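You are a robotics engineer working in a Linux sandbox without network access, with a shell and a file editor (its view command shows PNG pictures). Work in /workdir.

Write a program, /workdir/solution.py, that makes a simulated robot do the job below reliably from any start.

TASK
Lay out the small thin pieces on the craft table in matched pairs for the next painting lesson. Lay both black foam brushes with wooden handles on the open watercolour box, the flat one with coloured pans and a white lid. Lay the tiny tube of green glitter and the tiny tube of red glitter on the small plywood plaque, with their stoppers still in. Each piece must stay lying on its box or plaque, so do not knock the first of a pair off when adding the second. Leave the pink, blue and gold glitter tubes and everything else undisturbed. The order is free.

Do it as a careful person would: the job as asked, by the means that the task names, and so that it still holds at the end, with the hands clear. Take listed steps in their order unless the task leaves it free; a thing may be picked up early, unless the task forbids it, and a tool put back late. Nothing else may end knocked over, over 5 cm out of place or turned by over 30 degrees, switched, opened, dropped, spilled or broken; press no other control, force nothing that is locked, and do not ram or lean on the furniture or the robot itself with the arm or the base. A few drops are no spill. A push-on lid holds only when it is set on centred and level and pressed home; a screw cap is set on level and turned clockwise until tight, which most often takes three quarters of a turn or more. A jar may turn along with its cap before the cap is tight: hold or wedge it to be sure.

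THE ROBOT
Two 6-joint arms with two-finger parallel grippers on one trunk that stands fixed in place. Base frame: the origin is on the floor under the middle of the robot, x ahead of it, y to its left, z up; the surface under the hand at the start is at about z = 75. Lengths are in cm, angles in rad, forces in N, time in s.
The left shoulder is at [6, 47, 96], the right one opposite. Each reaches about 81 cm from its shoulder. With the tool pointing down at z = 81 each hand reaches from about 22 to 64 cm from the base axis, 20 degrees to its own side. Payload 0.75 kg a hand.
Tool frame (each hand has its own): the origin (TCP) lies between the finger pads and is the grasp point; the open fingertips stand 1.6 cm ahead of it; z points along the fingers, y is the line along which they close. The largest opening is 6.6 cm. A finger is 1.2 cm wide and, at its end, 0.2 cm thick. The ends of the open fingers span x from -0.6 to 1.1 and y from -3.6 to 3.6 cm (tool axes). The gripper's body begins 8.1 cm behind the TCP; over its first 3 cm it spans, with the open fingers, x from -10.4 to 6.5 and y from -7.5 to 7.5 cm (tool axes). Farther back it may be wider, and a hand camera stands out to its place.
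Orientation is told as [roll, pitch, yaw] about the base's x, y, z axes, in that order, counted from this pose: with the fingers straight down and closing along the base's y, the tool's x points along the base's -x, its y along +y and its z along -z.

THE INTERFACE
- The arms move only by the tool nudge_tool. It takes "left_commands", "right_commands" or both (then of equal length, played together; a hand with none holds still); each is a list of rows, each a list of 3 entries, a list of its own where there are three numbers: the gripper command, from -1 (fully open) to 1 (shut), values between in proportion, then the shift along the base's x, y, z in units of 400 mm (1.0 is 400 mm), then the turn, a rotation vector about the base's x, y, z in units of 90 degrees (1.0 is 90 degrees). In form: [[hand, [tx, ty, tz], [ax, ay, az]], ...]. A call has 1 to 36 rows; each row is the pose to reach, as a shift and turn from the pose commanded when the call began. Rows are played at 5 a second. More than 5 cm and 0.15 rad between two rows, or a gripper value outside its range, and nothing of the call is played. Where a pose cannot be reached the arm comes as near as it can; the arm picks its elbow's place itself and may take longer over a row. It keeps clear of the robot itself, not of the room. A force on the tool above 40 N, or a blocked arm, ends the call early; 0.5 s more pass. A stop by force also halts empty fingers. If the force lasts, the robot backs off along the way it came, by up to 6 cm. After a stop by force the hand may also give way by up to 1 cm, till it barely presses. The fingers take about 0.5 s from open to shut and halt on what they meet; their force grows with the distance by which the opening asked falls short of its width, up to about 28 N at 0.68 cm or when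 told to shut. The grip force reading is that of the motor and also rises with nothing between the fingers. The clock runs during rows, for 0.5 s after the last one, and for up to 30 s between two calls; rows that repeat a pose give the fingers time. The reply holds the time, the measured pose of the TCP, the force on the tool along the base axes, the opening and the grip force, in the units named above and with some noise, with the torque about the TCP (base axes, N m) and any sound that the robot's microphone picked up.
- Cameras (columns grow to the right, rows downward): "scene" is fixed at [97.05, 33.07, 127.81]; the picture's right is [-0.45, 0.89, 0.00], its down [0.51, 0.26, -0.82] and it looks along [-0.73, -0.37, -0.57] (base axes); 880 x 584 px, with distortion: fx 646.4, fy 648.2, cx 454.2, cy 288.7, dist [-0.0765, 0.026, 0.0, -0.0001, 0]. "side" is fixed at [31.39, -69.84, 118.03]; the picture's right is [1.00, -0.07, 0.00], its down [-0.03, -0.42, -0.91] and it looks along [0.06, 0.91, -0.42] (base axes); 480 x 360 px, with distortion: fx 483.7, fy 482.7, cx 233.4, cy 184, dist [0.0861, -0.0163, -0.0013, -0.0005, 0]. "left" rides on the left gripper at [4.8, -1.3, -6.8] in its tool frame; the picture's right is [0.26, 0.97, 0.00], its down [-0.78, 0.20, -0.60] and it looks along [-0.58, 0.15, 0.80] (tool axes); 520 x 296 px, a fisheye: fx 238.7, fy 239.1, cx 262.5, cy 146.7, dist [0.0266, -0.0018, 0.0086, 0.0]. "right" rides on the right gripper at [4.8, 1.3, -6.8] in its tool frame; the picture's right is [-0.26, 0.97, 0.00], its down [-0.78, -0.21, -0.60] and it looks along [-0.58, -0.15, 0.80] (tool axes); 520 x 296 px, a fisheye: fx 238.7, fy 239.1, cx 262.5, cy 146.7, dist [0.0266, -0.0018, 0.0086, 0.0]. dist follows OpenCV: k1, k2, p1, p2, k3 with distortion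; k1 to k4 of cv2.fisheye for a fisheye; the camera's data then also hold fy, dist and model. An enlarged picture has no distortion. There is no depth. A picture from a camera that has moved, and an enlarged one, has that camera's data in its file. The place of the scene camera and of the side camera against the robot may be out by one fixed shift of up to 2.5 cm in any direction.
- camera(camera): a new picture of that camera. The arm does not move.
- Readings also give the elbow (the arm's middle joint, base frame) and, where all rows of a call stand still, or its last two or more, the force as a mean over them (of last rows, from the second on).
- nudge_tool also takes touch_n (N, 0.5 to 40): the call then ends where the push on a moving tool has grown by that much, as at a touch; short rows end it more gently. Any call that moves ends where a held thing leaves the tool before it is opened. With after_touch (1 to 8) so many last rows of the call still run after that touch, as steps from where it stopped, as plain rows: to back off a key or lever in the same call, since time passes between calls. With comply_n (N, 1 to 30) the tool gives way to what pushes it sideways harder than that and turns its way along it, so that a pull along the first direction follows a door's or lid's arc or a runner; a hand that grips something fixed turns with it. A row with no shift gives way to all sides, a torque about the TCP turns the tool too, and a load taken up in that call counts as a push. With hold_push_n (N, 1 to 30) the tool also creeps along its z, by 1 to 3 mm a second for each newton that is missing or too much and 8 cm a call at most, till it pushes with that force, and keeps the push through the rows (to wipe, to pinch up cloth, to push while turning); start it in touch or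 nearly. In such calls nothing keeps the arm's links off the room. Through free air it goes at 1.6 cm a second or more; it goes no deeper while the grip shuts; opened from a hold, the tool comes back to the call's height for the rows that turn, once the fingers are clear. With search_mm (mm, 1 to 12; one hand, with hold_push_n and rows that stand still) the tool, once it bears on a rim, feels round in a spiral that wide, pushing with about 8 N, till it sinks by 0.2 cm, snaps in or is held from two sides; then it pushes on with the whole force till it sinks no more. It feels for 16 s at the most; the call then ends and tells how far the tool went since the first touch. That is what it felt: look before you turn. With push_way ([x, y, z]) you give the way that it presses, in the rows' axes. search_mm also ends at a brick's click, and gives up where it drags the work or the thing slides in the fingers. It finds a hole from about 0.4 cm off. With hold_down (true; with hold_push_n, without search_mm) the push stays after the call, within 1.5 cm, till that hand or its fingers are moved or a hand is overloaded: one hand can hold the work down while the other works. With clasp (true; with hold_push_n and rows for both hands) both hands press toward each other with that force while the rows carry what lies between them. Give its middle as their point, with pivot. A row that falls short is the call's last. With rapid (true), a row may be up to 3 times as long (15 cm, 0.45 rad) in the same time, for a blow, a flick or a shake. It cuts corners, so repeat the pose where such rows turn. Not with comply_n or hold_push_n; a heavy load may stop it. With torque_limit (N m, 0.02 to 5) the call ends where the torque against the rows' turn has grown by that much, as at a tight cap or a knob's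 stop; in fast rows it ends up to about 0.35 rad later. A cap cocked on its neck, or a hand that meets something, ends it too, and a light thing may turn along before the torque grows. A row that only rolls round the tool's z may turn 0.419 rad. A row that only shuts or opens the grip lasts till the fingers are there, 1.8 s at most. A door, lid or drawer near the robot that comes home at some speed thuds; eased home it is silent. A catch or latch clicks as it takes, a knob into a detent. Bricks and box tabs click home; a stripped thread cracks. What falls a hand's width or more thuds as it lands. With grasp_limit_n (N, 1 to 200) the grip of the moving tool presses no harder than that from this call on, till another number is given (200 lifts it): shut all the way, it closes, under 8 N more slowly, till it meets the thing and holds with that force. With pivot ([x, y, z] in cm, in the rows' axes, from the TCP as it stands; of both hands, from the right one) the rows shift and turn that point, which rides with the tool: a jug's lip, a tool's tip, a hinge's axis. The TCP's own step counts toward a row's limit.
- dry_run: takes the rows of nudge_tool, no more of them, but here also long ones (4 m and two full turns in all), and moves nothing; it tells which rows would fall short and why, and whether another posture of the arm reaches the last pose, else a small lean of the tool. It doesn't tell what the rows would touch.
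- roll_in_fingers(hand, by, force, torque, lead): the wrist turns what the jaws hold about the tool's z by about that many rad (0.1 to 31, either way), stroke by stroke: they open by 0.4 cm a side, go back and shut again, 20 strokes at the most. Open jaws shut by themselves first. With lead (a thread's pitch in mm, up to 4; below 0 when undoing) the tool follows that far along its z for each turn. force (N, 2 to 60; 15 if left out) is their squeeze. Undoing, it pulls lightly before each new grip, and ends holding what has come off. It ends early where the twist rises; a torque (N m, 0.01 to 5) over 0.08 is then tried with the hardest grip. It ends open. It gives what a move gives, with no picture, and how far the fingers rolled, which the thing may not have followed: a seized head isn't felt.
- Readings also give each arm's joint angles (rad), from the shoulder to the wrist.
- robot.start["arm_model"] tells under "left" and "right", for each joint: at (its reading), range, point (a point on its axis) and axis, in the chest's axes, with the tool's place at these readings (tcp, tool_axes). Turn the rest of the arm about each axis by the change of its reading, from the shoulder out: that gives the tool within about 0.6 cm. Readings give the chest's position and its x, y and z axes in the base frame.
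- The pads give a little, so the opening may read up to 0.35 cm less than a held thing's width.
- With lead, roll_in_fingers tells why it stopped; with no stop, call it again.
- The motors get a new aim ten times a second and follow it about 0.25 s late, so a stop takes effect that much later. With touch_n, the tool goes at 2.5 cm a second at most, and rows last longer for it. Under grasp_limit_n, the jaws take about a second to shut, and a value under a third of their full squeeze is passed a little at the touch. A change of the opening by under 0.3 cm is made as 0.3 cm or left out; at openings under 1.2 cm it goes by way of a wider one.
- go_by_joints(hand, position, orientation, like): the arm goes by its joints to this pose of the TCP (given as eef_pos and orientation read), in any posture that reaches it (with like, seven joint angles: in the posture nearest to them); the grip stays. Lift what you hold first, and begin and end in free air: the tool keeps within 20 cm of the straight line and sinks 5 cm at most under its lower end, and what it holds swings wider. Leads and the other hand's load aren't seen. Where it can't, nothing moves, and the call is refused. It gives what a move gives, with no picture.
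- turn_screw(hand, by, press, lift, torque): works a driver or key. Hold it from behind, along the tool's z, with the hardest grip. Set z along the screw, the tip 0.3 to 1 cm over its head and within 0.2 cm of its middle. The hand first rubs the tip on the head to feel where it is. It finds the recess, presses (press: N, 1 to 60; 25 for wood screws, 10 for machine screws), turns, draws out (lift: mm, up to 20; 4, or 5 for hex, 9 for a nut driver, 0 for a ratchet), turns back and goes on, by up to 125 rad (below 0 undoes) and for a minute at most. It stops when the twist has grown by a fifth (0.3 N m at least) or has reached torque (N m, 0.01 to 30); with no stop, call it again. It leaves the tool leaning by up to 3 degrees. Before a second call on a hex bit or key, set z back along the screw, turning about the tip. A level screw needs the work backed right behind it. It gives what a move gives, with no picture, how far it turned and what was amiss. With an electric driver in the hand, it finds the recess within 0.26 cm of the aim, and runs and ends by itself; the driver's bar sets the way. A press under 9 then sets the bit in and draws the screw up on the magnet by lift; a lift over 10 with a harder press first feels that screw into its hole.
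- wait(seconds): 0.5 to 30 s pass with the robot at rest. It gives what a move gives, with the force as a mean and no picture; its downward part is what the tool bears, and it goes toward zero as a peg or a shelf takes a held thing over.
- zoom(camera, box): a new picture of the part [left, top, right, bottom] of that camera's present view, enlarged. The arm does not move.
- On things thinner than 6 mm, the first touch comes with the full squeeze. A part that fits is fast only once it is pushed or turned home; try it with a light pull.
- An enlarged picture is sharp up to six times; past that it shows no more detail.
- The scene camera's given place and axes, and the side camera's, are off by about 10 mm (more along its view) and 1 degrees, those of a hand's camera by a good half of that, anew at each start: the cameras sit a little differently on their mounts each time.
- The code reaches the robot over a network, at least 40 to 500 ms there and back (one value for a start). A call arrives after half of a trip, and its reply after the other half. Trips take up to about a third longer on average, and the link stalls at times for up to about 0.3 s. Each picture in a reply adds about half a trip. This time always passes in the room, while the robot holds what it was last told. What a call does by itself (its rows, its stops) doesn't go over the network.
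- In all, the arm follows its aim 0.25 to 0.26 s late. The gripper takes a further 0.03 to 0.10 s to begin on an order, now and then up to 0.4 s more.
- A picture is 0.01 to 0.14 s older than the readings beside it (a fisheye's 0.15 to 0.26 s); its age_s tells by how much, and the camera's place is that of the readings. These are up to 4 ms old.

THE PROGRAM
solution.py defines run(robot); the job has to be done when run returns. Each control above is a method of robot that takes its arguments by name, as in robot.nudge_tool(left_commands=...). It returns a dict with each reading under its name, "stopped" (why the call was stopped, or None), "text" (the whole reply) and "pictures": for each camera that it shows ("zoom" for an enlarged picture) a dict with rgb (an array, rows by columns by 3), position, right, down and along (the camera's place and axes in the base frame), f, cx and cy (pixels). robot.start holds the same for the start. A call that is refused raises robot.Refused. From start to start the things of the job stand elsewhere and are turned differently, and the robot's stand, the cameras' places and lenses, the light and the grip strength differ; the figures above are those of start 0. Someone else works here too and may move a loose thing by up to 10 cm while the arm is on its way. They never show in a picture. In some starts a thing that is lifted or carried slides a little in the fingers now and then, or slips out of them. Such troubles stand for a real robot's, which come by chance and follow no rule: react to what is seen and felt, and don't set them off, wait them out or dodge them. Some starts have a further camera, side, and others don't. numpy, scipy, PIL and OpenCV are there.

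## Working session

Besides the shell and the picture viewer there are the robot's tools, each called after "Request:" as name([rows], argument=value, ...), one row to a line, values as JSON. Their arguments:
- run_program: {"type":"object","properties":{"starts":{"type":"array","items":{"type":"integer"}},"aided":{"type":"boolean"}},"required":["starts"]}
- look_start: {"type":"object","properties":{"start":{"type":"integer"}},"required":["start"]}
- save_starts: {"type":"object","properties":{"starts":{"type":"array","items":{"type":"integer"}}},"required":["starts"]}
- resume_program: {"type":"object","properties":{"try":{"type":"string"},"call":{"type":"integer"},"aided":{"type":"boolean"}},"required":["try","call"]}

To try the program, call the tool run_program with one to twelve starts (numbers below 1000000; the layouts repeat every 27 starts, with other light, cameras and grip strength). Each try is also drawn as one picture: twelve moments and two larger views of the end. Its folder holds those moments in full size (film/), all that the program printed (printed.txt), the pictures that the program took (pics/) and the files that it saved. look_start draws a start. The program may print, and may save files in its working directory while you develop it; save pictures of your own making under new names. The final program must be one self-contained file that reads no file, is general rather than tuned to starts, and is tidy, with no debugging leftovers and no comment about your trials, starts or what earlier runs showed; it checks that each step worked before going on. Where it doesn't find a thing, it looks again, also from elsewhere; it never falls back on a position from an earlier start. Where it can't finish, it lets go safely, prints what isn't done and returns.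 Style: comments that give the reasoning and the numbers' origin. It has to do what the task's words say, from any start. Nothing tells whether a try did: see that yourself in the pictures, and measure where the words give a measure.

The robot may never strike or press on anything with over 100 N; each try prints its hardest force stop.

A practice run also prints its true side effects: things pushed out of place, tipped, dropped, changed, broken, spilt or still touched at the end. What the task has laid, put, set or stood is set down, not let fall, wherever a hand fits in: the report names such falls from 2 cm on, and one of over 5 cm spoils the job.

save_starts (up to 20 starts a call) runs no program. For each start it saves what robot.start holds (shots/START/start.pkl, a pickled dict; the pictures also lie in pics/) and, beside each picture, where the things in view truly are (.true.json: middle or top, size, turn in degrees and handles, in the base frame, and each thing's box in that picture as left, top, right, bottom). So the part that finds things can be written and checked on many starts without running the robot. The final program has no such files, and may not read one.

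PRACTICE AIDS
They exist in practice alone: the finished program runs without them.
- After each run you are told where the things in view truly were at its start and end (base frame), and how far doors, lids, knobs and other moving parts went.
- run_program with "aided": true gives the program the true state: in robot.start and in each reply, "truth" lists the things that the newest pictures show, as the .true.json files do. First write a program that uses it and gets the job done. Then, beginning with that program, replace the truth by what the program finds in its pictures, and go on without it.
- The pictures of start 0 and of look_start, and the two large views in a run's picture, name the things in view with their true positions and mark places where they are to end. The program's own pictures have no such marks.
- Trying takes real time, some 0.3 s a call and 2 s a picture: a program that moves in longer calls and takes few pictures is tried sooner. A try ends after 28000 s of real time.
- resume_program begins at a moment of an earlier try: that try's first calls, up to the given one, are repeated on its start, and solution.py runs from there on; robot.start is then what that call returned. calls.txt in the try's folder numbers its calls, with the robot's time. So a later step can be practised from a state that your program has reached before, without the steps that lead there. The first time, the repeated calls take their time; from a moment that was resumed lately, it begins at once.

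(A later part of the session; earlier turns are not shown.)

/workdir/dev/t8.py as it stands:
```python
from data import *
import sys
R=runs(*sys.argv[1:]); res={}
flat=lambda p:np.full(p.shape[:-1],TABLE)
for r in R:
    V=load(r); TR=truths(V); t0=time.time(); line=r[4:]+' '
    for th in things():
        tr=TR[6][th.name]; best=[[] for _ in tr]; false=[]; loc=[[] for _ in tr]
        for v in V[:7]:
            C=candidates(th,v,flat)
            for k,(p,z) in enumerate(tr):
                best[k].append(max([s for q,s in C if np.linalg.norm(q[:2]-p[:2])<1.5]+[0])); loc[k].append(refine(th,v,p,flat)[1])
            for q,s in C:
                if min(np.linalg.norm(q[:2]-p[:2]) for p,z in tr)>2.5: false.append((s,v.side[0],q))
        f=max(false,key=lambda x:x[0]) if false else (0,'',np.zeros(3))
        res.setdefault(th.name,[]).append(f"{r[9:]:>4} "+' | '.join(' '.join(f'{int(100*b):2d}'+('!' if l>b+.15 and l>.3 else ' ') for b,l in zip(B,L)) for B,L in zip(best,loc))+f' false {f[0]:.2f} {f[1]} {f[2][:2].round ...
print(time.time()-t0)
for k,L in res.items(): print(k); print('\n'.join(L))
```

```bash
cd /workdir/dev; wc -l p1.py p2.py p3.py p4.py tail.py data.py t8.py; cat p1.py
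```

```text
  233 p1.py
  251 p2.py
  202 p3.py
  355 p4.py
   85 tail.py
   33 data.py
   18 t8.py
 1177 total
from collections import namedtuple
from functools import cached_property

import cv2
import numpy as np
from scipy.optimize import least_squares
from scipy.spatial.transform import Rotation as Rot

TABLE = 75.0                     # the cloth's height; all measured heights refer to this plane
DOWN = np.diag([-1.0, 1.0, -1.0])  # the tool's axes with the fingers straight down
FULL_OPENING = 6.6
# The "tip" is the point midway between the two fingers' end edges, here in tool axes.
TIP = np.array([0.45, 0.0, 1.6])


def grid(*axes):
    """All combinations of the given values, one to a row."""
    return np.stack(np.meshgrid(*axes, indexing='ij'), -1).reshape(-1, len(axes)).astype(float)


def wrap(angle):
    return (angle + np.pi) % (2 * np.pi) - np.pi


def heading(yaw):
    return np.array([np.cos(yaw), np.sin(yaw)])


# ---------------------------------------------------------------------------------------------
# Pictures
# ---------------------------------------------------------------------------------------------

class View:
    """An enlarged (hence undistorted) picture, with its camera's pose.

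    The pose as read is wrong by `error`: a shift, and a rotation vector about `pivot`. For a hand
    camera the pivot is the tip, so that the same six numbers also correct the hand's pose.
    """

    def __init__(self, picture):
        self.rgb = picture['rgb']
        self.f = picture['f']
        self.centre = np.array([picture['cx'], picture['cy']])
        axes = np.array([picture['right'], picture['down'], picture['along']]).T
        self.read_axes = Rot.from_matrix(axes).as_matrix()
        self.read_place = np.array(picture['position'], float)
        self.pivot = self.read_place
        self.hidden = np.zeros(self.rgb.shape[:2], np.uint8)
        self.correct(np.zeros(6))

    def pose_with(self, error):
        turn = Rot.from_rotvec(error[3:]).as_matrix()
        return self.pivot + error[:3] + turn @ (self.read_place - self.pivot), turn @ self.read_axes

    def correct(self, error):
        self.error = error
        self.place, self.axes = self.pose_with(error)

    def project(self, points):
        local = (points - self.place) @ self.axes
        return self.f * local[..., :2] / np.maximum(local[..., 2:], 1e-2) + self.centre

    def from_above(self, image, xs, ys, z, outside=0):
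        """An image of this view redrawn on a level grid: a row for each x, a column for each y."""
        lens = np.array([[self.f, 0, self.centre[0]], [0, self.f, self.centre[1]], [0, 0, 1]])
        plane = np.array([[0, xs[1] - xs[0], xs[0]], [ys[1] - ys[0], 0, ys[0]], [0, 0, z]])
        plane[:, 2] -= self.place
        warp = lens @ self.axes.T @ plane
        top = cv2.warpPerspective(image, warp, (len(ys), len(xs)), borderValue=(outside,) * 4,
                                  flags=cv2.INTER_LINEAR | cv2.WARP_INVERSE_MAP)
        behind = warp[2, 0] * np.arange(len(ys)) + warp[2, 1] * np.arange(len(xs))[:, None] + warp[2, 2] < 0
        top[behind] = outside
        return top

    @cached_property
    def tones(self):
        """Brightness, red over green and yellow over blue, as logarithms against the cloth's white.

        Ratios stay the same under another exposure or colour cast. Hidden pixels are NaN.
        """
        log = np.log(cv2.GaussianBlur(self.rgb.astype(np.float32), (0, 0), 0.7) + 10)
        tones = log @ np.float32([[1 / 3, 1, 0.5], [1 / 3, -1, 0.5], [1 / 3, 0, -1]])
        seen = tones[::4, ::4][self.hidden[::4, ::4] == 0]
        low, high = np.percentile(seen[:, 0], [70, 95])
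        tones -= np.median(seen[(seen[:, 0] >= low) & (seen[:, 0] <= high)], axis=0)
        tones[self.hidden > 0] = np.nan
        return tones

    def on_cloth(self, rays, error=None):
        """Where rays, given in the camera's axes, meet the cloth."""
        place, axes = self.pose_with(self.error if error is None else error)
        ways = rays @ axes.T
        return place[:2] + ways[:, :2] * (TABLE - place[2]) / ways[:, 2:]


def sample(image, pixels, outside=0.0):
    """Bilinear values of an image at an array of pixel positions."""
    flat = pixels.reshape(-1, 2).astype(np.float32)
    rows = np.resize(flat, (len(flat) // 1024 + 1, 1024, 2))  # remap limits each side's length
    values = cv2.remap(image, rows, None, cv2.INTER_LINEAR, borderValue=(outside,) * 4)
    values = values.reshape(rows.shape[0] * 1024, *image.shape[2:])[:len(flat)]
    return values.reshape(pixels.shape[:-1] + image.shape[2:])


class Cloth:
    """Uses the tablecloth's leaf print, as seen in this run, to tell where a camera truly is.

    The readings are off by several degrees and millimetres, which is more than the pieces are
    thick. Pictures of one plane must agree where they overlap, and that fixes their poses.
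    """
    AREA = np.array([[15.0, -48.0], [80.0, 48.0]])  # the table in front of the robot
    NOISE = 0.06                                    # of a matched spot on the cloth, cm

    def __init__(self):
        self.keys = []

    def find_spots(self, view):
        """SIFT features of the view, taken from its picture of the cloth as seen from above."""
        height = view.place[2] - TABLE
        step = np.clip(height / 200, 0.06, 0.11)  # about one pixel of the camera
        low = np.maximum(self.AREA[0], view.place[:2] - 2.6 * height)
        high = np.minimum(self.AREA[1], view.place[:2] + 2.6 * height)
        xs, ys = np.arange(low[0], high[0], step), np.arange(low[1], high[1], step)
        rgb = view.from_above(view.rgb, xs, ys, TABLE)
        grey = rgb.mean(2, dtype=np.float32)
        # Leave out grazing sight, and whatever is too dark or too colourful to be cloth.
        usable = np.hypot(xs[:, None] - view.place[0], ys - view.place[1]) < 2.6 * height
        usable &= (grey > 0.3 * np.percentile(view.rgb, 80)) & (np.ptp(rgb, axis=2) < 0.55 * grey)
        usable &= view.from_above(view.hidden, xs, ys, TABLE, 1) == 0
        usable = cv2.erode(usable.astype(np.uint8), np.ones((7, 7), np.uint8))
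        # Dividing by the local mean takes out the exposure and the soft shadows.
        weight, log = usable.astype(np.float32), np.log(grey + 10)
        size = (int(3 / step),) * 2
        mean = cv2.blur(log * weight, size) / (cv2.blur(weight, size) + 1e-6)
        flat = np.clip(128 + 300 * (log - mean) * weight, 0, 255).astype(np.uint8)
        sift = cv2.SIFT_create(2500, contrastThreshold=0.02, enable_precise_upscale=True)
        # All these top views are turned alike, so the features need no direction of their own.
        spots = {key.pt: cv2.KeyPoint(*key.pt, key.size, 0, key.response, key.octave)
                 for key in sift.detect(flat, usable)}
        spots, view.marks = sift.compute(flat, list(spots.values()))
        places = np.array([[low[0] + s.pt[1] * step, low[1] + s.pt[0] * step, TABLE] for s in spots])
        view.rays = (places.reshape(-1, 3) - view.place) @ view.axes

    @staticmethod
    def match(a, b, radius):
        """Pairs of rays of two views that look at the same spots, at most `radius` apart now."""
        none = np.zeros((0, 3)), np.zeros((0, 3))
        if min(len(a.rays), len(b.rays)) < 8:
            return none
        at_a, at_b = a.on_cloth(a.rays), b.on_cloth(b.rays)
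        near = np.hypot(at_a[:, :1] - at_b[:, 0], at_a[:, 1:] - at_b[:, 1]) < radius
        found = cv2.BFMatcher().knnMatch(a.marks, b.marks, 2, mask=near.astype(np.uint8))
        pairs = [(m[0].queryIdx, m[0].trainIdx) for m in found
                 if len(m) == 2 and m[0].distance < min(0.8 * m[1].distance, 280)]
        if len(pairs) < 8:
            return none
        i, j = np.array(pairs).T
        _, agree = cv2.estimateAffine2D(at_a[i], at_b[j], ransacReprojThreshold=0.1 + 0.1 * radius)
        keep = np.flatnonzero(agree)
        if len(keep) < 8:
            return none
        keep = keep[::len(keep) // 120 + 1]
        return a.rays[i[keep]], b.rays[j[keep]]

    def adjust(self, fixed_view, hand_views):
        """Finds the errors of the first views jointly. hand_views: one list for each arm."""
        views = [fixed_view] + [view for own in hand_views for view in own]
        groups = [[views.index(view) for view in own] for own in hand_views]
        for view in views:
            self.find_spots(view)

        def misfit(x):
            errors = x.reshape(-1, 6)
            # Stated sizes of the errors (cm, rad). An arm's error changes little with its pose.
            parts = [errors[0] / np.repeat([2.0, 0.02], 3)]
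            for group in groups:
                mean = errors[group].mean(0)
                parts += [mean / np.repeat([0.5, 0.06], 3),
                          ((errors[group] - mean) / np.repeat([0.2, 0.012], 3)).ravel()]
            # Misfits are taken relative to the cameras' heights, or shrinking all would pay.
            size = [(v.pose_with(e)[0][2] - TABLE) / (v.read_place[2] - TABLE)
                    for v, e in zip(views, errors)]
            for (i, j), (rays_i, rays_j) in pairs.items():
                gaps = views[i].on_cloth(rays_i, errors[i]) - views[j].on_cloth(rays_j, errors[j])
                parts.append(gaps.ravel() / (self.NOISE * (size[i] + size[j])))
            return np.concatenate(parts)

        x = np.zeros(6 * len(views))
        for radius, spread in ((7.0, 8.0), (1.5, 1.0)):
            pairs = {(i, j): self.match(views[i], views[j], radius)
                     for i in range(len(views)) for j in range(i)}
            x = least_squares(misfit, x, loss='cauchy' if radius < 2 else 'soft_l1', f_scale=spread,
                              x_scale=np.tile(np.repeat([1, 0.05], 3), len(views)), max_nfev=25).x
            for view, error in zip(views, x.reshape(-1, 6)):
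                view.correct(error)
        support = [sum(len(rays[0]) for pair, rays in pairs.items() if i in pair)
                   for i in range(len(views))]
        self.keys = [view for view, count in zip(views, support) if count >= 30]
        self.dbg = support

    def register(self, view):
        """Corrects a further view's pose; tells whether the cloth fixed it well."""
        self.find_spots(view)
        guess = view.error
        keys = self.keys[:7] + sorted(self.keys[7:],
                                      key=lambda key: np.linalg.norm(key.place - view.place))[:3]
        rays, places = [], []
        for key in keys:
            own, known = self.match(view, key, 2.0)
            rays.append(own)
            places.append(key.on_cloth(known))
        rays, places = np.vstack(rays), np.vstack(places)
        self.dbg = len(rays), 0, 0
        if len(rays) < 15:
            return False

        def misfit(error):
            gaps = (view.on_cloth(rays, error) - places).ravel() / self.NOISE
            return np.concatenate([gaps, (error - guess) / np.repeat([0.5, 0.015], 3)])

        fit = least_squares(misfit, guess, loss='soft_l1', x_scale=np.repeat([1, 0.05], 3))
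        fit = least_squares(misfit, fit.x, loss='cauchy', x_scale=np.repeat([1, 0.05], 3))
        agreeing = (np.hypot(*fit.fun[:-6].reshape(-1, 2).T) < 2).sum()
        doubt = np.sqrt(np.diag(np.linalg.pinv(fit.jac.T @ fit.jac))[:3].sum())
        self.dbg = len(rays), agreeing, doubt
        if agreeing < 15 or doubt > 0.1:
            return False
        view.correct(fit.x)
        if agreeing >= 40 and all(np.linalg.norm(k.place - view.place) > 4 for k in self.keys):
            self.keys.append(view)
        return True
```

```bash
cd /workdir/dev; cat p2.py
```

```text
# ---------------------------------------------------------------------------------------------
# Things: their shapes (measured in enlarged pictures, cm) and how they are recognised
# ---------------------------------------------------------------------------------------------

def placed(points, poses):
    """Points (n, 2) of a thing's own frame in the base frame, for poses (..., 3) of x, y, yaw."""
    poses = np.asarray(poses)[..., None, :]
    cos, sin = np.cos(poses[..., 2]), np.sin(poses[..., 2])
    u, v = points[:, 0], points[:, 1]
    return np.stack([poses[..., 0] + cos * u - sin * v, poses[..., 1] + sin * u + cos * v], -1)


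def excess(values, limit):
    return np.maximum(values - limit, 0)


def evidence(contrast, scale):
    """The mean of contrasts squashed into -1..1; what is hidden counts neither for nor against."""
    return np.nan_to_num(contrast / (abs(contrast) + scale)).reshape(len(contrast), -1).mean(1)


def share(likeness):
    return np.nan_to_num(np.clip(likeness, 0, 1)).reshape(len(likeness), -1).mean(1)


def both(a, b):
    """A score that is high only where both are."""
    return np.sqrt(excess(a, -0.1) * excess(b, -0.1)) - 0.1


def ridge(cue):
    """By how much a rod stands out from both flanks, from seven samples across it."""
    return cue[..., 2:5].mean(-1) - np.fmax(cue[..., :2].mean(-1), cue[..., 5:].mean(-1))


def blur(image, size):
    """Smooths a top view on the SEARCH_STEP grid over about `size` cm."""
    return cv2.GaussianBlur(image, (0, 0), size / SEARCH_STEP / 2.5)


SEARCH_STEP = 0.25


class Thing:
    """Something to be found. Each kind has

    score(tones): how well it fits a view at many poses at once, from about 0 to 1, where
        tones(points, up) gives the view's tones at points of its frame, `up` above its ground;
    hint(top): a rough map, from a top view's tones, of where its ANCHOR point might be.
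    """
    ANCHOR = np.zeros((1, 2))

    def __init__(self, name):
        self.name = name
        self.pose = None  # x, y, yaw where it was last seen


class Support(Thing):
    def inside(self, points):
        """How far points lie inside the outline; negative outside."""
        corners = placed(self.OUTLINE, self.pose)
        sides = np.roll(corners, -1, 0) - corners
        inward = sides[:, ::-1] * [-1, 1] / np.linalg.norm(sides, axis=1, keepdims=True)
        return np.sum((points[..., None, :] - corners) * inward, -1).min(-1)


class Plaque(Support):
    OUTLINE = np.array([[-4.55, -3], [3.45, -3], [4.6, 0], [3.45, 3], [-4.55, 3]])
    HEIGHT = 0.6
    SPACING = 3.1
    # Pairs of places side by side about the middle: u, v, direction, cost.
    SLOTS = np.array([[-0.35 - side * np.sin(way), side * np.cos(way), way, np.cos(way) ** 2]
                      for way, side in grid(np.radians(range(0, 180, 15)), [-1.55, 1.55])])

    @staticmethod
    def tan(tones):
        """Plywood is 0.35 yellower than the cloth; a shadow is a little yellower too, but darker."""
        light, red, yellow = np.moveaxis(tones, -1, 0)
        return yellow + 0.25 * light - 2 * excess(yellow, 0.65) - 2 * excess(abs(red - 0.17), 0.2)

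    def hint(self, top):
        return blur(np.clip(self.tan(top), 0, 0.25), 4)

    def score(self, tones):
        sides = np.roll(self.OUTLINE, -1, 0) - self.OUTLINE
        points = [corner + part * side + depth * side[::-1] * [-1, 1] / np.linalg.norm(side)
                  for corner, side in zip(self.OUTLINE, sides)
                  for part in np.linspace(0.15, 0.85, round(np.linalg.norm(side) / 1.5))
                  for depth in (0.6, 0.2, -0.2, -0.6)]
        tan = self.tan(tones(np.array(points), self.HEIGHT)).reshape(-1, len(points) // 4, 2, 2).mean(-1)
        face = self.tan(tones(grid([-3, -1, 1, 3], [-2, 0, 2]), self.HEIGHT))
        return both(evidence(tan[..., 0] - tan[..., 1], 0.15), share(face / 0.2))

    def top(self, points):
        return np.full(points.shape[:-1], TABLE + self.HEIGHT)

    def cost(self, points):
        return np.zeros(points.shape[:-1])


class Box(Support):
    """The tray of pans is the half at negative v, the open lid the other."""
    OUTLINE = np.array([[-8.25, -6.7], [8.25, -6.7], [8.25, 6.7], [-8.25, 6.7]])
    HEIGHT = 1.45
    SPACING = 3.3
    SLOTS = np.array([[u, v, 0, 0.4 * abs(u)] for u in (0, -1.3, 1.3)
                      for v in (-1.6, -4.9, -3.2, 3.3, 1.8, 4.9)])
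    # The colourful pans (2 x 2.6 cm): u, v, red over green, yellow over blue.
    PANS = np.array([[-6.2, -1.8, -0.64, -0.61], [-3.72, -1.8, -0.55, 0.03], [-1.24, -1.8, -0.29, 0.6],
                     [1.24, -1.8, 0.28, 0.58], [-6.2, -4.9, 0.09, 1.1], [-3.72, -4.9, 0.44, 0.88],
                     [-1.24, -4.9, 0.92, 0.48], [1.24, -4.9, 0.74, 0.15], [3.72, -4.9, 0.3, -0.46],
                     [6.2, -4.9, -0.22, -0.7]])
    ANCHOR = np.array([[0, -3.35]])

    def hint(self, top):
        return blur(np.minimum(np.hypot(top[..., 1], top[..., 2]), 0.6), 3)

    def score(self, tones):
        points = self.PANS[:, None, :2] + grid([-0.8, 0, 0.8], [-1.1, 0, 1.1])
        seen = tones(points.reshape(-1, 2), self.HEIGHT)[..., 1:].reshape(-1, *points.shape)
        colours = self.PANS[:, None, 2:]
        # Gloss and the camera change a pan's saturation, but hardly its hue.
        strength = np.clip(np.sum(seen * colours, -1) / np.sum(colours ** 2, -1), 0.8, 1.5)
        return share(np.exp(-np.sum((seen - strength[..., None] * colours) ** 2, -1) / 0.22 ** 2))

    def on_lid(self, points):
        return (points - self.pose[:2]) @ heading(self.pose[2] + np.pi / 2) > 0

    def top(self, points):
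        return TABLE + np.where(self.on_lid(points), 0.4, self.HEIGHT)

    def cost(self, points):
        return 25.0 * self.on_lid(points)


class Piece(Thing):
    HEIGHT = 0.6  # of a lying piece's axis above its ground: all are 1.2 cm thick

    def __init__(self, name, support):
        super().__init__(name)
        self.support = support
        self.mate = None

    def gap(self, poses, centres, radii):
        """The free space between this piece, at each of the poses, and a set of discs."""
        own = placed(self.DISCS, poses)
        apart = np.linalg.norm(own[..., :, None, :] - centres, axis=-1)
        return (apart - self.DISCS[:, 2:] - radii).min((-1, -2))

    def discs(self):
        return placed(self.DISCS, self.pose), self.DISCS[:, 2]


class Tube(Piece):
    """Its pose is that of the glitter (3.4 x 0.9 cm); the clear stopper may be at either end."""
    DISCS = np.array([[u, 0, 0.65] for u in np.linspace(-2, 2, 5)])
    ENDS = np.array([[-2.2, 0], [2.2, 0]])
    WING = 0.0
    ROLL = np.radians(12)
    GRIPS = [0.0]

    def __init__(self, name, support, colour):
        super().__init__(name, support)
        self.colour = np.array(colour)

    def glitter(self, tones):
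        """1 for this tube's colour and 0 for white; other hues, such as pink or gold, count against."""
        along = tones[..., 1:] @ self.colour / (self.colour @ self.colour)
        return along - 0.7 * abs(tones[..., 1:] @ (self.colour[::-1] * [-1, 1])) / (self.colour @ self.colour)

    def hint(self, top):
        cue = np.clip(self.glitter(top), 0, 1).astype(np.float32)
        return blur(cv2.morphologyEx(cue, cv2.MORPH_TOPHAT, np.ones((8, 8), np.uint8)), 1.5)

    def score(self, tones):
        across = tones(grid(np.linspace(-1.4, 1.4, 5), [-1.15, -0.8, -0.28, 0, 0.28, 0.8, 1.15]), self.HEIGHT)
        along = tones(grid([-2.5, -2.0, -1.4, 0, 1.4, 2.0, 2.5], [0]), self.HEIGHT)
        sides = evidence(ridge(self.glitter(across).reshape(-1, 5, 7)), 0.3)
        return both(sides, evidence(ridge(self.glitter(along)), 0.3))


class Brush(Piece):
    """The foam head (4.4 x 2.7 cm) is at negative u, the handle (0.85 cm thick) runs to u = 6.4."""
    DISCS = np.array([[u, 0, 1.4] for u in (-5.2, -4.2, -3.2)] + [[u, 0, 0.45] for u in np.linspace(-1.5, 6, 11)])
    ENDS = np.array([[-6.4, 0], [6.4, 0]])
    ANCHOR = np.array([[-4.15, 0]])
    WING = 1.3
    ROLL = np.radians(26)
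    GRIPS = [0.3, 2.5]

    @staticmethod
    def foam(tones):
        """Foam is 1.2 darker than the cloth and slightly bluish, unlike shadows and the floor."""
        light, red, yellow = np.moveaxis(tones, -1, 0)
        return -np.maximum(light, -1.6) - 2 * excess(abs(red), 0.1) - 2 * excess(abs(yellow + 0.1), 0.15)

    @staticmethod
    def wood(tones):
        """The handle is as bright as the cloth and 0.1 yellower."""
        light, red, yellow = np.moveaxis(tones, -1, 0)
        return yellow + 0.3 * light - 2 * excess(yellow, 0.35) - excess(abs(red), 0.15)

    def hint(self, top):
        cue = np.clip(self.foam(top), 0.5, 1.0)
        return blur(cue, 2) - 0.7 * blur(cue, 6)

    def score(self, tones):
        sides = tones(grid(np.linspace(-5.7, -2.6, 4), [-2.4, -1.85, -1.0, 0, 1.0, 1.85, 2.4]), self.HEIGHT)
        ends = tones(grid([-0.9, 0.9], [-7.4, -6.85, -6.0, -4.15, -2.3, -1.45, -0.9])[:, ::-1], self.HEIGHT)
        foam = self.foam(np.hstack([sides, ends])).reshape(-1, 6, 7)
        edges = np.stack([foam[..., 2] - foam[..., :2].mean(-1), foam[..., 4] - foam[..., 5:].mean(-1)], -1)
        head = both(evidence(edges, 0.3), share((foam[..., 2:5] - 0.55) / 0.3))
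        handle = tones(grid(np.linspace(-1.2, 6, 9), [-1.0, -0.7, -0.2, 0, 0.2, 0.7, 1.0]), self.HEIGHT)
        return both(head, evidence(ridge(self.wood(handle).reshape(-1, 9, 7)), 0.08))


def fit(thing, view, poses, ground):
    """The thing's scores in a view at these poses; `ground` gives the height under each."""
    def tones(points, up):
        flat = placed(points, poses)
        height = np.broadcast_to((ground(poses[:, :2]) + up)[:, None, None], (*flat.shape[:2], 1))
        return sample(view.tones, view.project(np.concatenate([flat, height], -1)), np.nan)
    return thing.score(tones)


def refine(thing, view, pose, ground):
    """The best pose within about 1.8 cm and 25 degrees of a guess, with its score."""
    for shift, turn, count in ((1.4, 0.35, 9), (0.3, 0.08, 5), (0.1, 0.03, 5)):
        steps = np.linspace(-1, 1, count)
        poses = pose + grid(shift * steps, shift * steps, turn * steps)
        scores = fit(thing, view, poses, ground)
        pose = poses[scores.argmax()]
    return pose, scores.max()


def candidates(thing, view, ground):
    """The likeliest poses of the thing anywhere in reach, in one view."""
    xs, ys = np.arange(17, 70, SEARCH_STEP), np.arange(-44, 44, SEARCH_STEP)
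    hint = thing.hint(np.nan_to_num(view.from_above(view.tones, xs, ys, TABLE + thing.HEIGHT)))
    i, j = np.nonzero((hint == cv2.dilate(hint, np.ones((7, 7), np.uint8))) & (hint > np.median(hint)))
    peaks = np.argsort(-hint[i, j])[:30]
    guesses = []
    for x, y in zip(xs[i[peaks]], ys[j[peaks]]):
        poses = grid([x], [y], np.radians(range(0, 360, 5)))
        poses[:, :2] = placed(-thing.ANCHOR, poses)[:, 0]
        scores = fit(thing, view, poses, ground)
        guesses.append((scores.max(), poses[scores.argmax()]))
    guesses.sort(key=lambda guess: -guess[0])
    return [refine(thing, view, pose, ground) for _, pose in guesses[:5]]
```

```bash
cd /workdir/dev; cat p3.py
```

```text
# ---------------------------------------------------------------------------------------------
# Arms
# ---------------------------------------------------------------------------------------------

def hand_axes(poses):
    """Tool axes of hand poses (tip x, y, z, yaw, roll, pitch).

    A held piece lies along the yaw. It stays level under any roll while the pitch is kept.
    """
    return Rot.from_euler('ZXY', np.asarray(poses)[..., 3:]).as_matrix() @ DOWN


class Arm:
    """One arm: its kinematics, its camera, and moves that make up for its joints' friction."""
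    # Half of each joint's dead band in rad, measured by moving to and fro in small steps. The
    # shoulder's is worth a centimetre of height.
    DEAD_BAND = np.array([0.0025, 0.021, 0.0076, 0.0027, 0.0034, 0.0039])

    def __init__(self, robot, side):
        self.robot, self.side = robot, side
        self.sign = 1 if side == 'left' else -1
        model = robot.start['arm_model'][side]
        points = np.array(model['point']) + robot.start['chest position']
        tcp = np.array(model['tcp']) + robot.start['chest position']
        self.shoulder = points[1]
        self.links = np.linalg.norm(np.diff([points[1], points[3], points[5], tcp], axis=0), axis=1)
        self.error = np.zeros(6)   # true pose against read pose, as in View
        self.lead = np.zeros(6)    # by how much each joint's aim has to lead it, friction aside
        self.way = np.zeros(6)     # the way in which each joint last turned
        self.grip = -1.0
        self.park = np.array([34, 32 * self.sign, TABLE + 17, 0, 0, 0.0])
        self.note(robot.start)
        # At rest the shoulder and the elbow hang below their aims by about their dead bands.
        self.aim = self.tool_at(self.joints(self.tcp, self.axes) - [0, 0.0185, 0.0065, 0, 0, 0])
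        view = View(robot.start['pictures'][side])
        self.camera_axes = self.axes.T @ view.read_axes
        self.told_camera = self.axes.T @ (view.read_place - self.tcp) - TIP
        self.camera = self.told_camera

    def note(self, reply):
        self.tcp = np.array(reply[self.side + '_eef_pos'], float)
        self.axes = Rot.from_euler('xyz', reply[self.side + '_orientation']).as_matrix() @ DOWN
        self.width = reply[self.side + '_width']
        self.force = reply[self.side + '_contact_force']

    def joints(self, tcp, axes):
        """Waist, upper arm from the vertical, elbow and the three wrist angles for tool poses."""
        upper, fore, hand = self.links
        wrist = tcp - hand * axes[..., 2] - self.shoulder
        span = np.minimum(np.linalg.norm(wrist, axis=-1), upper + fore - 1e-3)
        waist = np.arctan2(wrist[..., 1], wrist[..., 0])
        lift = (np.arctan2(np.hypot(wrist[..., 0], wrist[..., 1]), wrist[..., 2])
                - np.arccos((upper ** 2 + span ** 2 - fore ** 2) / (2 * upper * span)))
        elbow = np.arccos((span ** 2 - upper ** 2 - fore ** 2) / (2 * upper * fore))
        forearm = Rot.from_euler('ZY', np.stack([waist, lift + elbow], -1))
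        turns = (forearm.inv() * Rot.from_matrix(axes)).as_euler('ZYZ')
        return np.concatenate([np.stack([waist, lift, elbow], -1), turns], -1)

    def tool_at(self, q):
        """The tool pose for joint angles as `joints` gives them."""
        upper = Rot.from_euler('ZY', q[:2])
        fore = Rot.from_euler('ZY', [q[0], q[1] + q[2]])
        hand = fore * Rot.from_euler('ZYZ', q[3:])
        reach = sum(turn.apply([0, 0, link]) for turn, link in zip((upper, fore, hand), self.links))
        return self.shoulder + reach, hand.as_matrix()

    def joints_for(self, poses):
        """The joint readings at which the hand truly has these poses."""
        poses = np.asarray(poses, float)
        axes = Rot.from_rotvec(-self.error[3:]).as_matrix() @ hand_axes(poses)
        return self.joints(poses[..., :3] - self.error[:3] - axes @ TIP, axes)

    @property
    def pose(self):
        """The hand's true pose, as well as it is known."""
        axes = Rot.from_rotvec(self.error[3:]).as_matrix() @ self.axes
        tip = self.tcp + self.axes @ TIP + self.error[:3]
        return np.concatenate([tip, Rot.from_matrix(axes @ DOWN).as_euler('ZXY')])

    def line(self, start, goal, step):
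        """Poses along a straight move, turning the way that keeps the wrist off its end stop."""
        ends = self.joints_for([start, goal])
        turn = wrap(goal[3] - start[3])
        wrist_turn = (ends[1, 0] - ends[0, 0]) - (ends[1, 5] - ends[0, 5])
        turn += 2 * np.pi * np.round((wrist_turn - turn) / (2 * np.pi))
        change = np.array(goal, float) - start
        change[3] = turn
        count = int(max(np.linalg.norm(change[:3]) / step, np.linalg.norm(change[3:]) / 0.09)) + 1
        return start + np.linspace(0, 1, count + 1)[1:, None] * change

    def rows(self, aims):
        tcp, axes = self.aim
        return [[self.grip, ((p - tcp) / 40).tolist(),
                 (Rot.from_matrix(r @ axes.T).as_rotvec() / (np.pi / 2)).tolist()] for p, r in aims]

    def send(self, aims, **options):
        """Plays the aims; tells whether the robot went through with them."""
        reply = self.robot.nudge_tool(**{self.side + '_commands': self.rows(aims)}, **options)
        self.note(reply)
        self.aim = aims[-1]
        self.stopped = reply['stopped']
        if reply['stopped']:
            # After a stop the robot aims at where it stands.
            self.aim, self.way = (self.tcp, self.axes), np.zeros(6)
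        return not reply['stopped']

    @staticmethod
    def sag(q):
        """What the aims must add to carry the arm's weight; fitted to where it comes to rest."""
        upper, fore = np.sin(q[1]), np.sin(q[1] + q[2])
        return np.array([0, -0.0185 * upper - 0.0154 * fore, -0.0067 * fore, 0, 0.003, 0])

    def follow(self, poses):
        """Moves through the poses. Each joint's aim is put ahead of it by its dead band."""
        first = last = self.joints(self.tcp, self.axes)
        aims = [self.joints(*self.aim)]
        for q in self.joints_for(poses):
            turning = abs(q - last) > 0.0025
            self.way = np.where(turning, np.sign(q - last), self.way)
            last = np.where(turning, q, last)
            aim = q + self.sag(q) + self.lead + self.way * self.DEAD_BAND
            # A step is halved until it is within the limits for one row (5 cm, 0.15 rad).
            (p0, r0), (p1, r1) = self.tool_at(aims[-1]), self.tool_at(aim)
            count = int(max(np.linalg.norm(p1 - p0) / 4, Rot.from_matrix(r1 @ r0.T).magnitude() / 0.125))
            aims.extend(np.linspace(aims[-1], aim, count + 2)[1:])
        aims = [self.tool_at(aim) for aim in aims[1:] + aims[-1:]]  # the last twice, to come to rest
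        for row in range(0, len(aims), 34):
            if not self.send(aims[row:row + 34]):
                return False
        missing = q - self.joints(self.tcp, self.axes)
        self.lead += np.where(abs(q - first) > 0.0025, 0.4 * np.clip(missing, -0.01, 0.01), 0)
        return True

    def go(self, *goals, step=2.0):
        """Moves in straight lines through the goals; tells whether it got to the last."""
        poses = [self.pose]
        for goal in goals:
            poses.extend(self.line(poses[-1], goal, step))
        poses[-1:-1] = [poses[-1] + share * (poses[-2] - poses[-1]) for share in (0.4, 0.12)]
        return self.follow(poses[1:]) and np.linalg.norm(self.pose[:3] - poses[-1][:3]) < 1.5

    def open_to(self, width, rows=2, **options):
        self.grip = float(np.clip(1 - 2 * width / FULL_OPENING, -1, 1))
        return self.send([self.aim] * rows, **options)

    def picture(self):
        """The hand camera's view, from under the camera to well beyond the fingers."""
        height, width = self.robot.start['pictures'][self.side]['rgb'].shape[:2]
        box = [round(0.115 * width), 0, round(0.885 * width), height // 2]
        view = View(self.robot.zoom(camera=self.side, box=box)['pictures']['zoom'])
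        self.mount(view)
        return view

    def mount(self, view):
        """Puts a view's camera where it sits on this hand, and masks the fingers in it."""
        axes = view.read_axes @ self.camera_axes.T
        if not hasattr(view, 'tip'):
            view.tip = view.read_place - axes @ self.told_camera
        view.pivot = view.tip
        view.read_place = view.tip + axes @ self.camera
        view.correct(self.error)
        view.hidden[:] = 0
        for side in (-1, 1):
            # A finger flares by 0.3 cm per cm to both sides and by 0.45 outward, from its pictures.
            corners = np.array([[x * (0.6 + 0.3 * up), side * (self.width / 2 - 0.1 + y * (0.35 + 0.48 * up)), 0.05 - up]
                                for x, y, up in grid([-1, 1], [0, 1], [0, 6.0])])
            outline = cv2.convexHull(self.in_picture(view, corners, self.camera).astype(np.int32))
            cv2.fillConvexPoly(view.hidden, outline, 1)

    def in_picture(self, view, points, camera):
        local = (points - camera) @ self.camera_axes
        return view.f * local[..., :2] / np.maximum(local[..., 2:], 0.3) + view.centre

    def find_mount(self, views):
        """Finds the camera's place on the hand from the open fingertips' outline in its views."""
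        # Only the fingers are dark in all of the views.
        grey = np.max([v.rgb.mean(2) / np.percentile(v.rgb, 75) for v in views], 0)
        grey = np.clip(grey, 0.15, 0.7).astype(np.float32)
        points, ways, cores = [], [], []
        for side in (-1, 1):
            y = side * FULL_OPENING / 2
            edges = [([0.5, y, 0], [-1.0, 0, 0]),                          # the end edge
                     ([0.5, y + 0.2 * side, 0], [0.55, 1.15 * side, -2.5]),  # and both flanks
                     ([-0.5, y, 0], [-0.75, 0.2 * side, -2.5])]
            for corner, way in np.array(edges):
                for share in np.linspace(0.12, 0.88, 8):
                    points.append(corner + share * way)
                    ways.append(way)
                    cores.append([0, y + 0.2 * side, -1.1])
        points, ways, cores = np.array(points), np.array(ways), np.array(cores)
        for reach, count, blur in ((2.4, 17, 5), (0.4, 7, 2.5), (0.15, 7, 1.5), (0.06, 7, 1.5)):
            cameras = (self.camera + grid(*[np.linspace(-reach, reach, count)] * 3))[:, None]
            at = self.in_picture(views[0], points, cameras)
            out = (self.in_picture(views[0], points + 0.01 * ways, cameras) - at)[..., ::-1] * [1, -1]
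            out *= np.sum(out * (at - self.in_picture(views[0], cores, cameras)), -1, keepdims=True)
            out *= blur / np.linalg.norm(out, axis=-1, keepdims=True)
            contrast = np.mean([sample(grey, at + k * out) - sample(grey, at - k * out)
                                for k in (0.4, 1.0)], axis=(0, 2))
            self.camera = cameras[contrast.argmax(), 0]
        for view in views:
            self.mount(view)
        return contrast.max()
```

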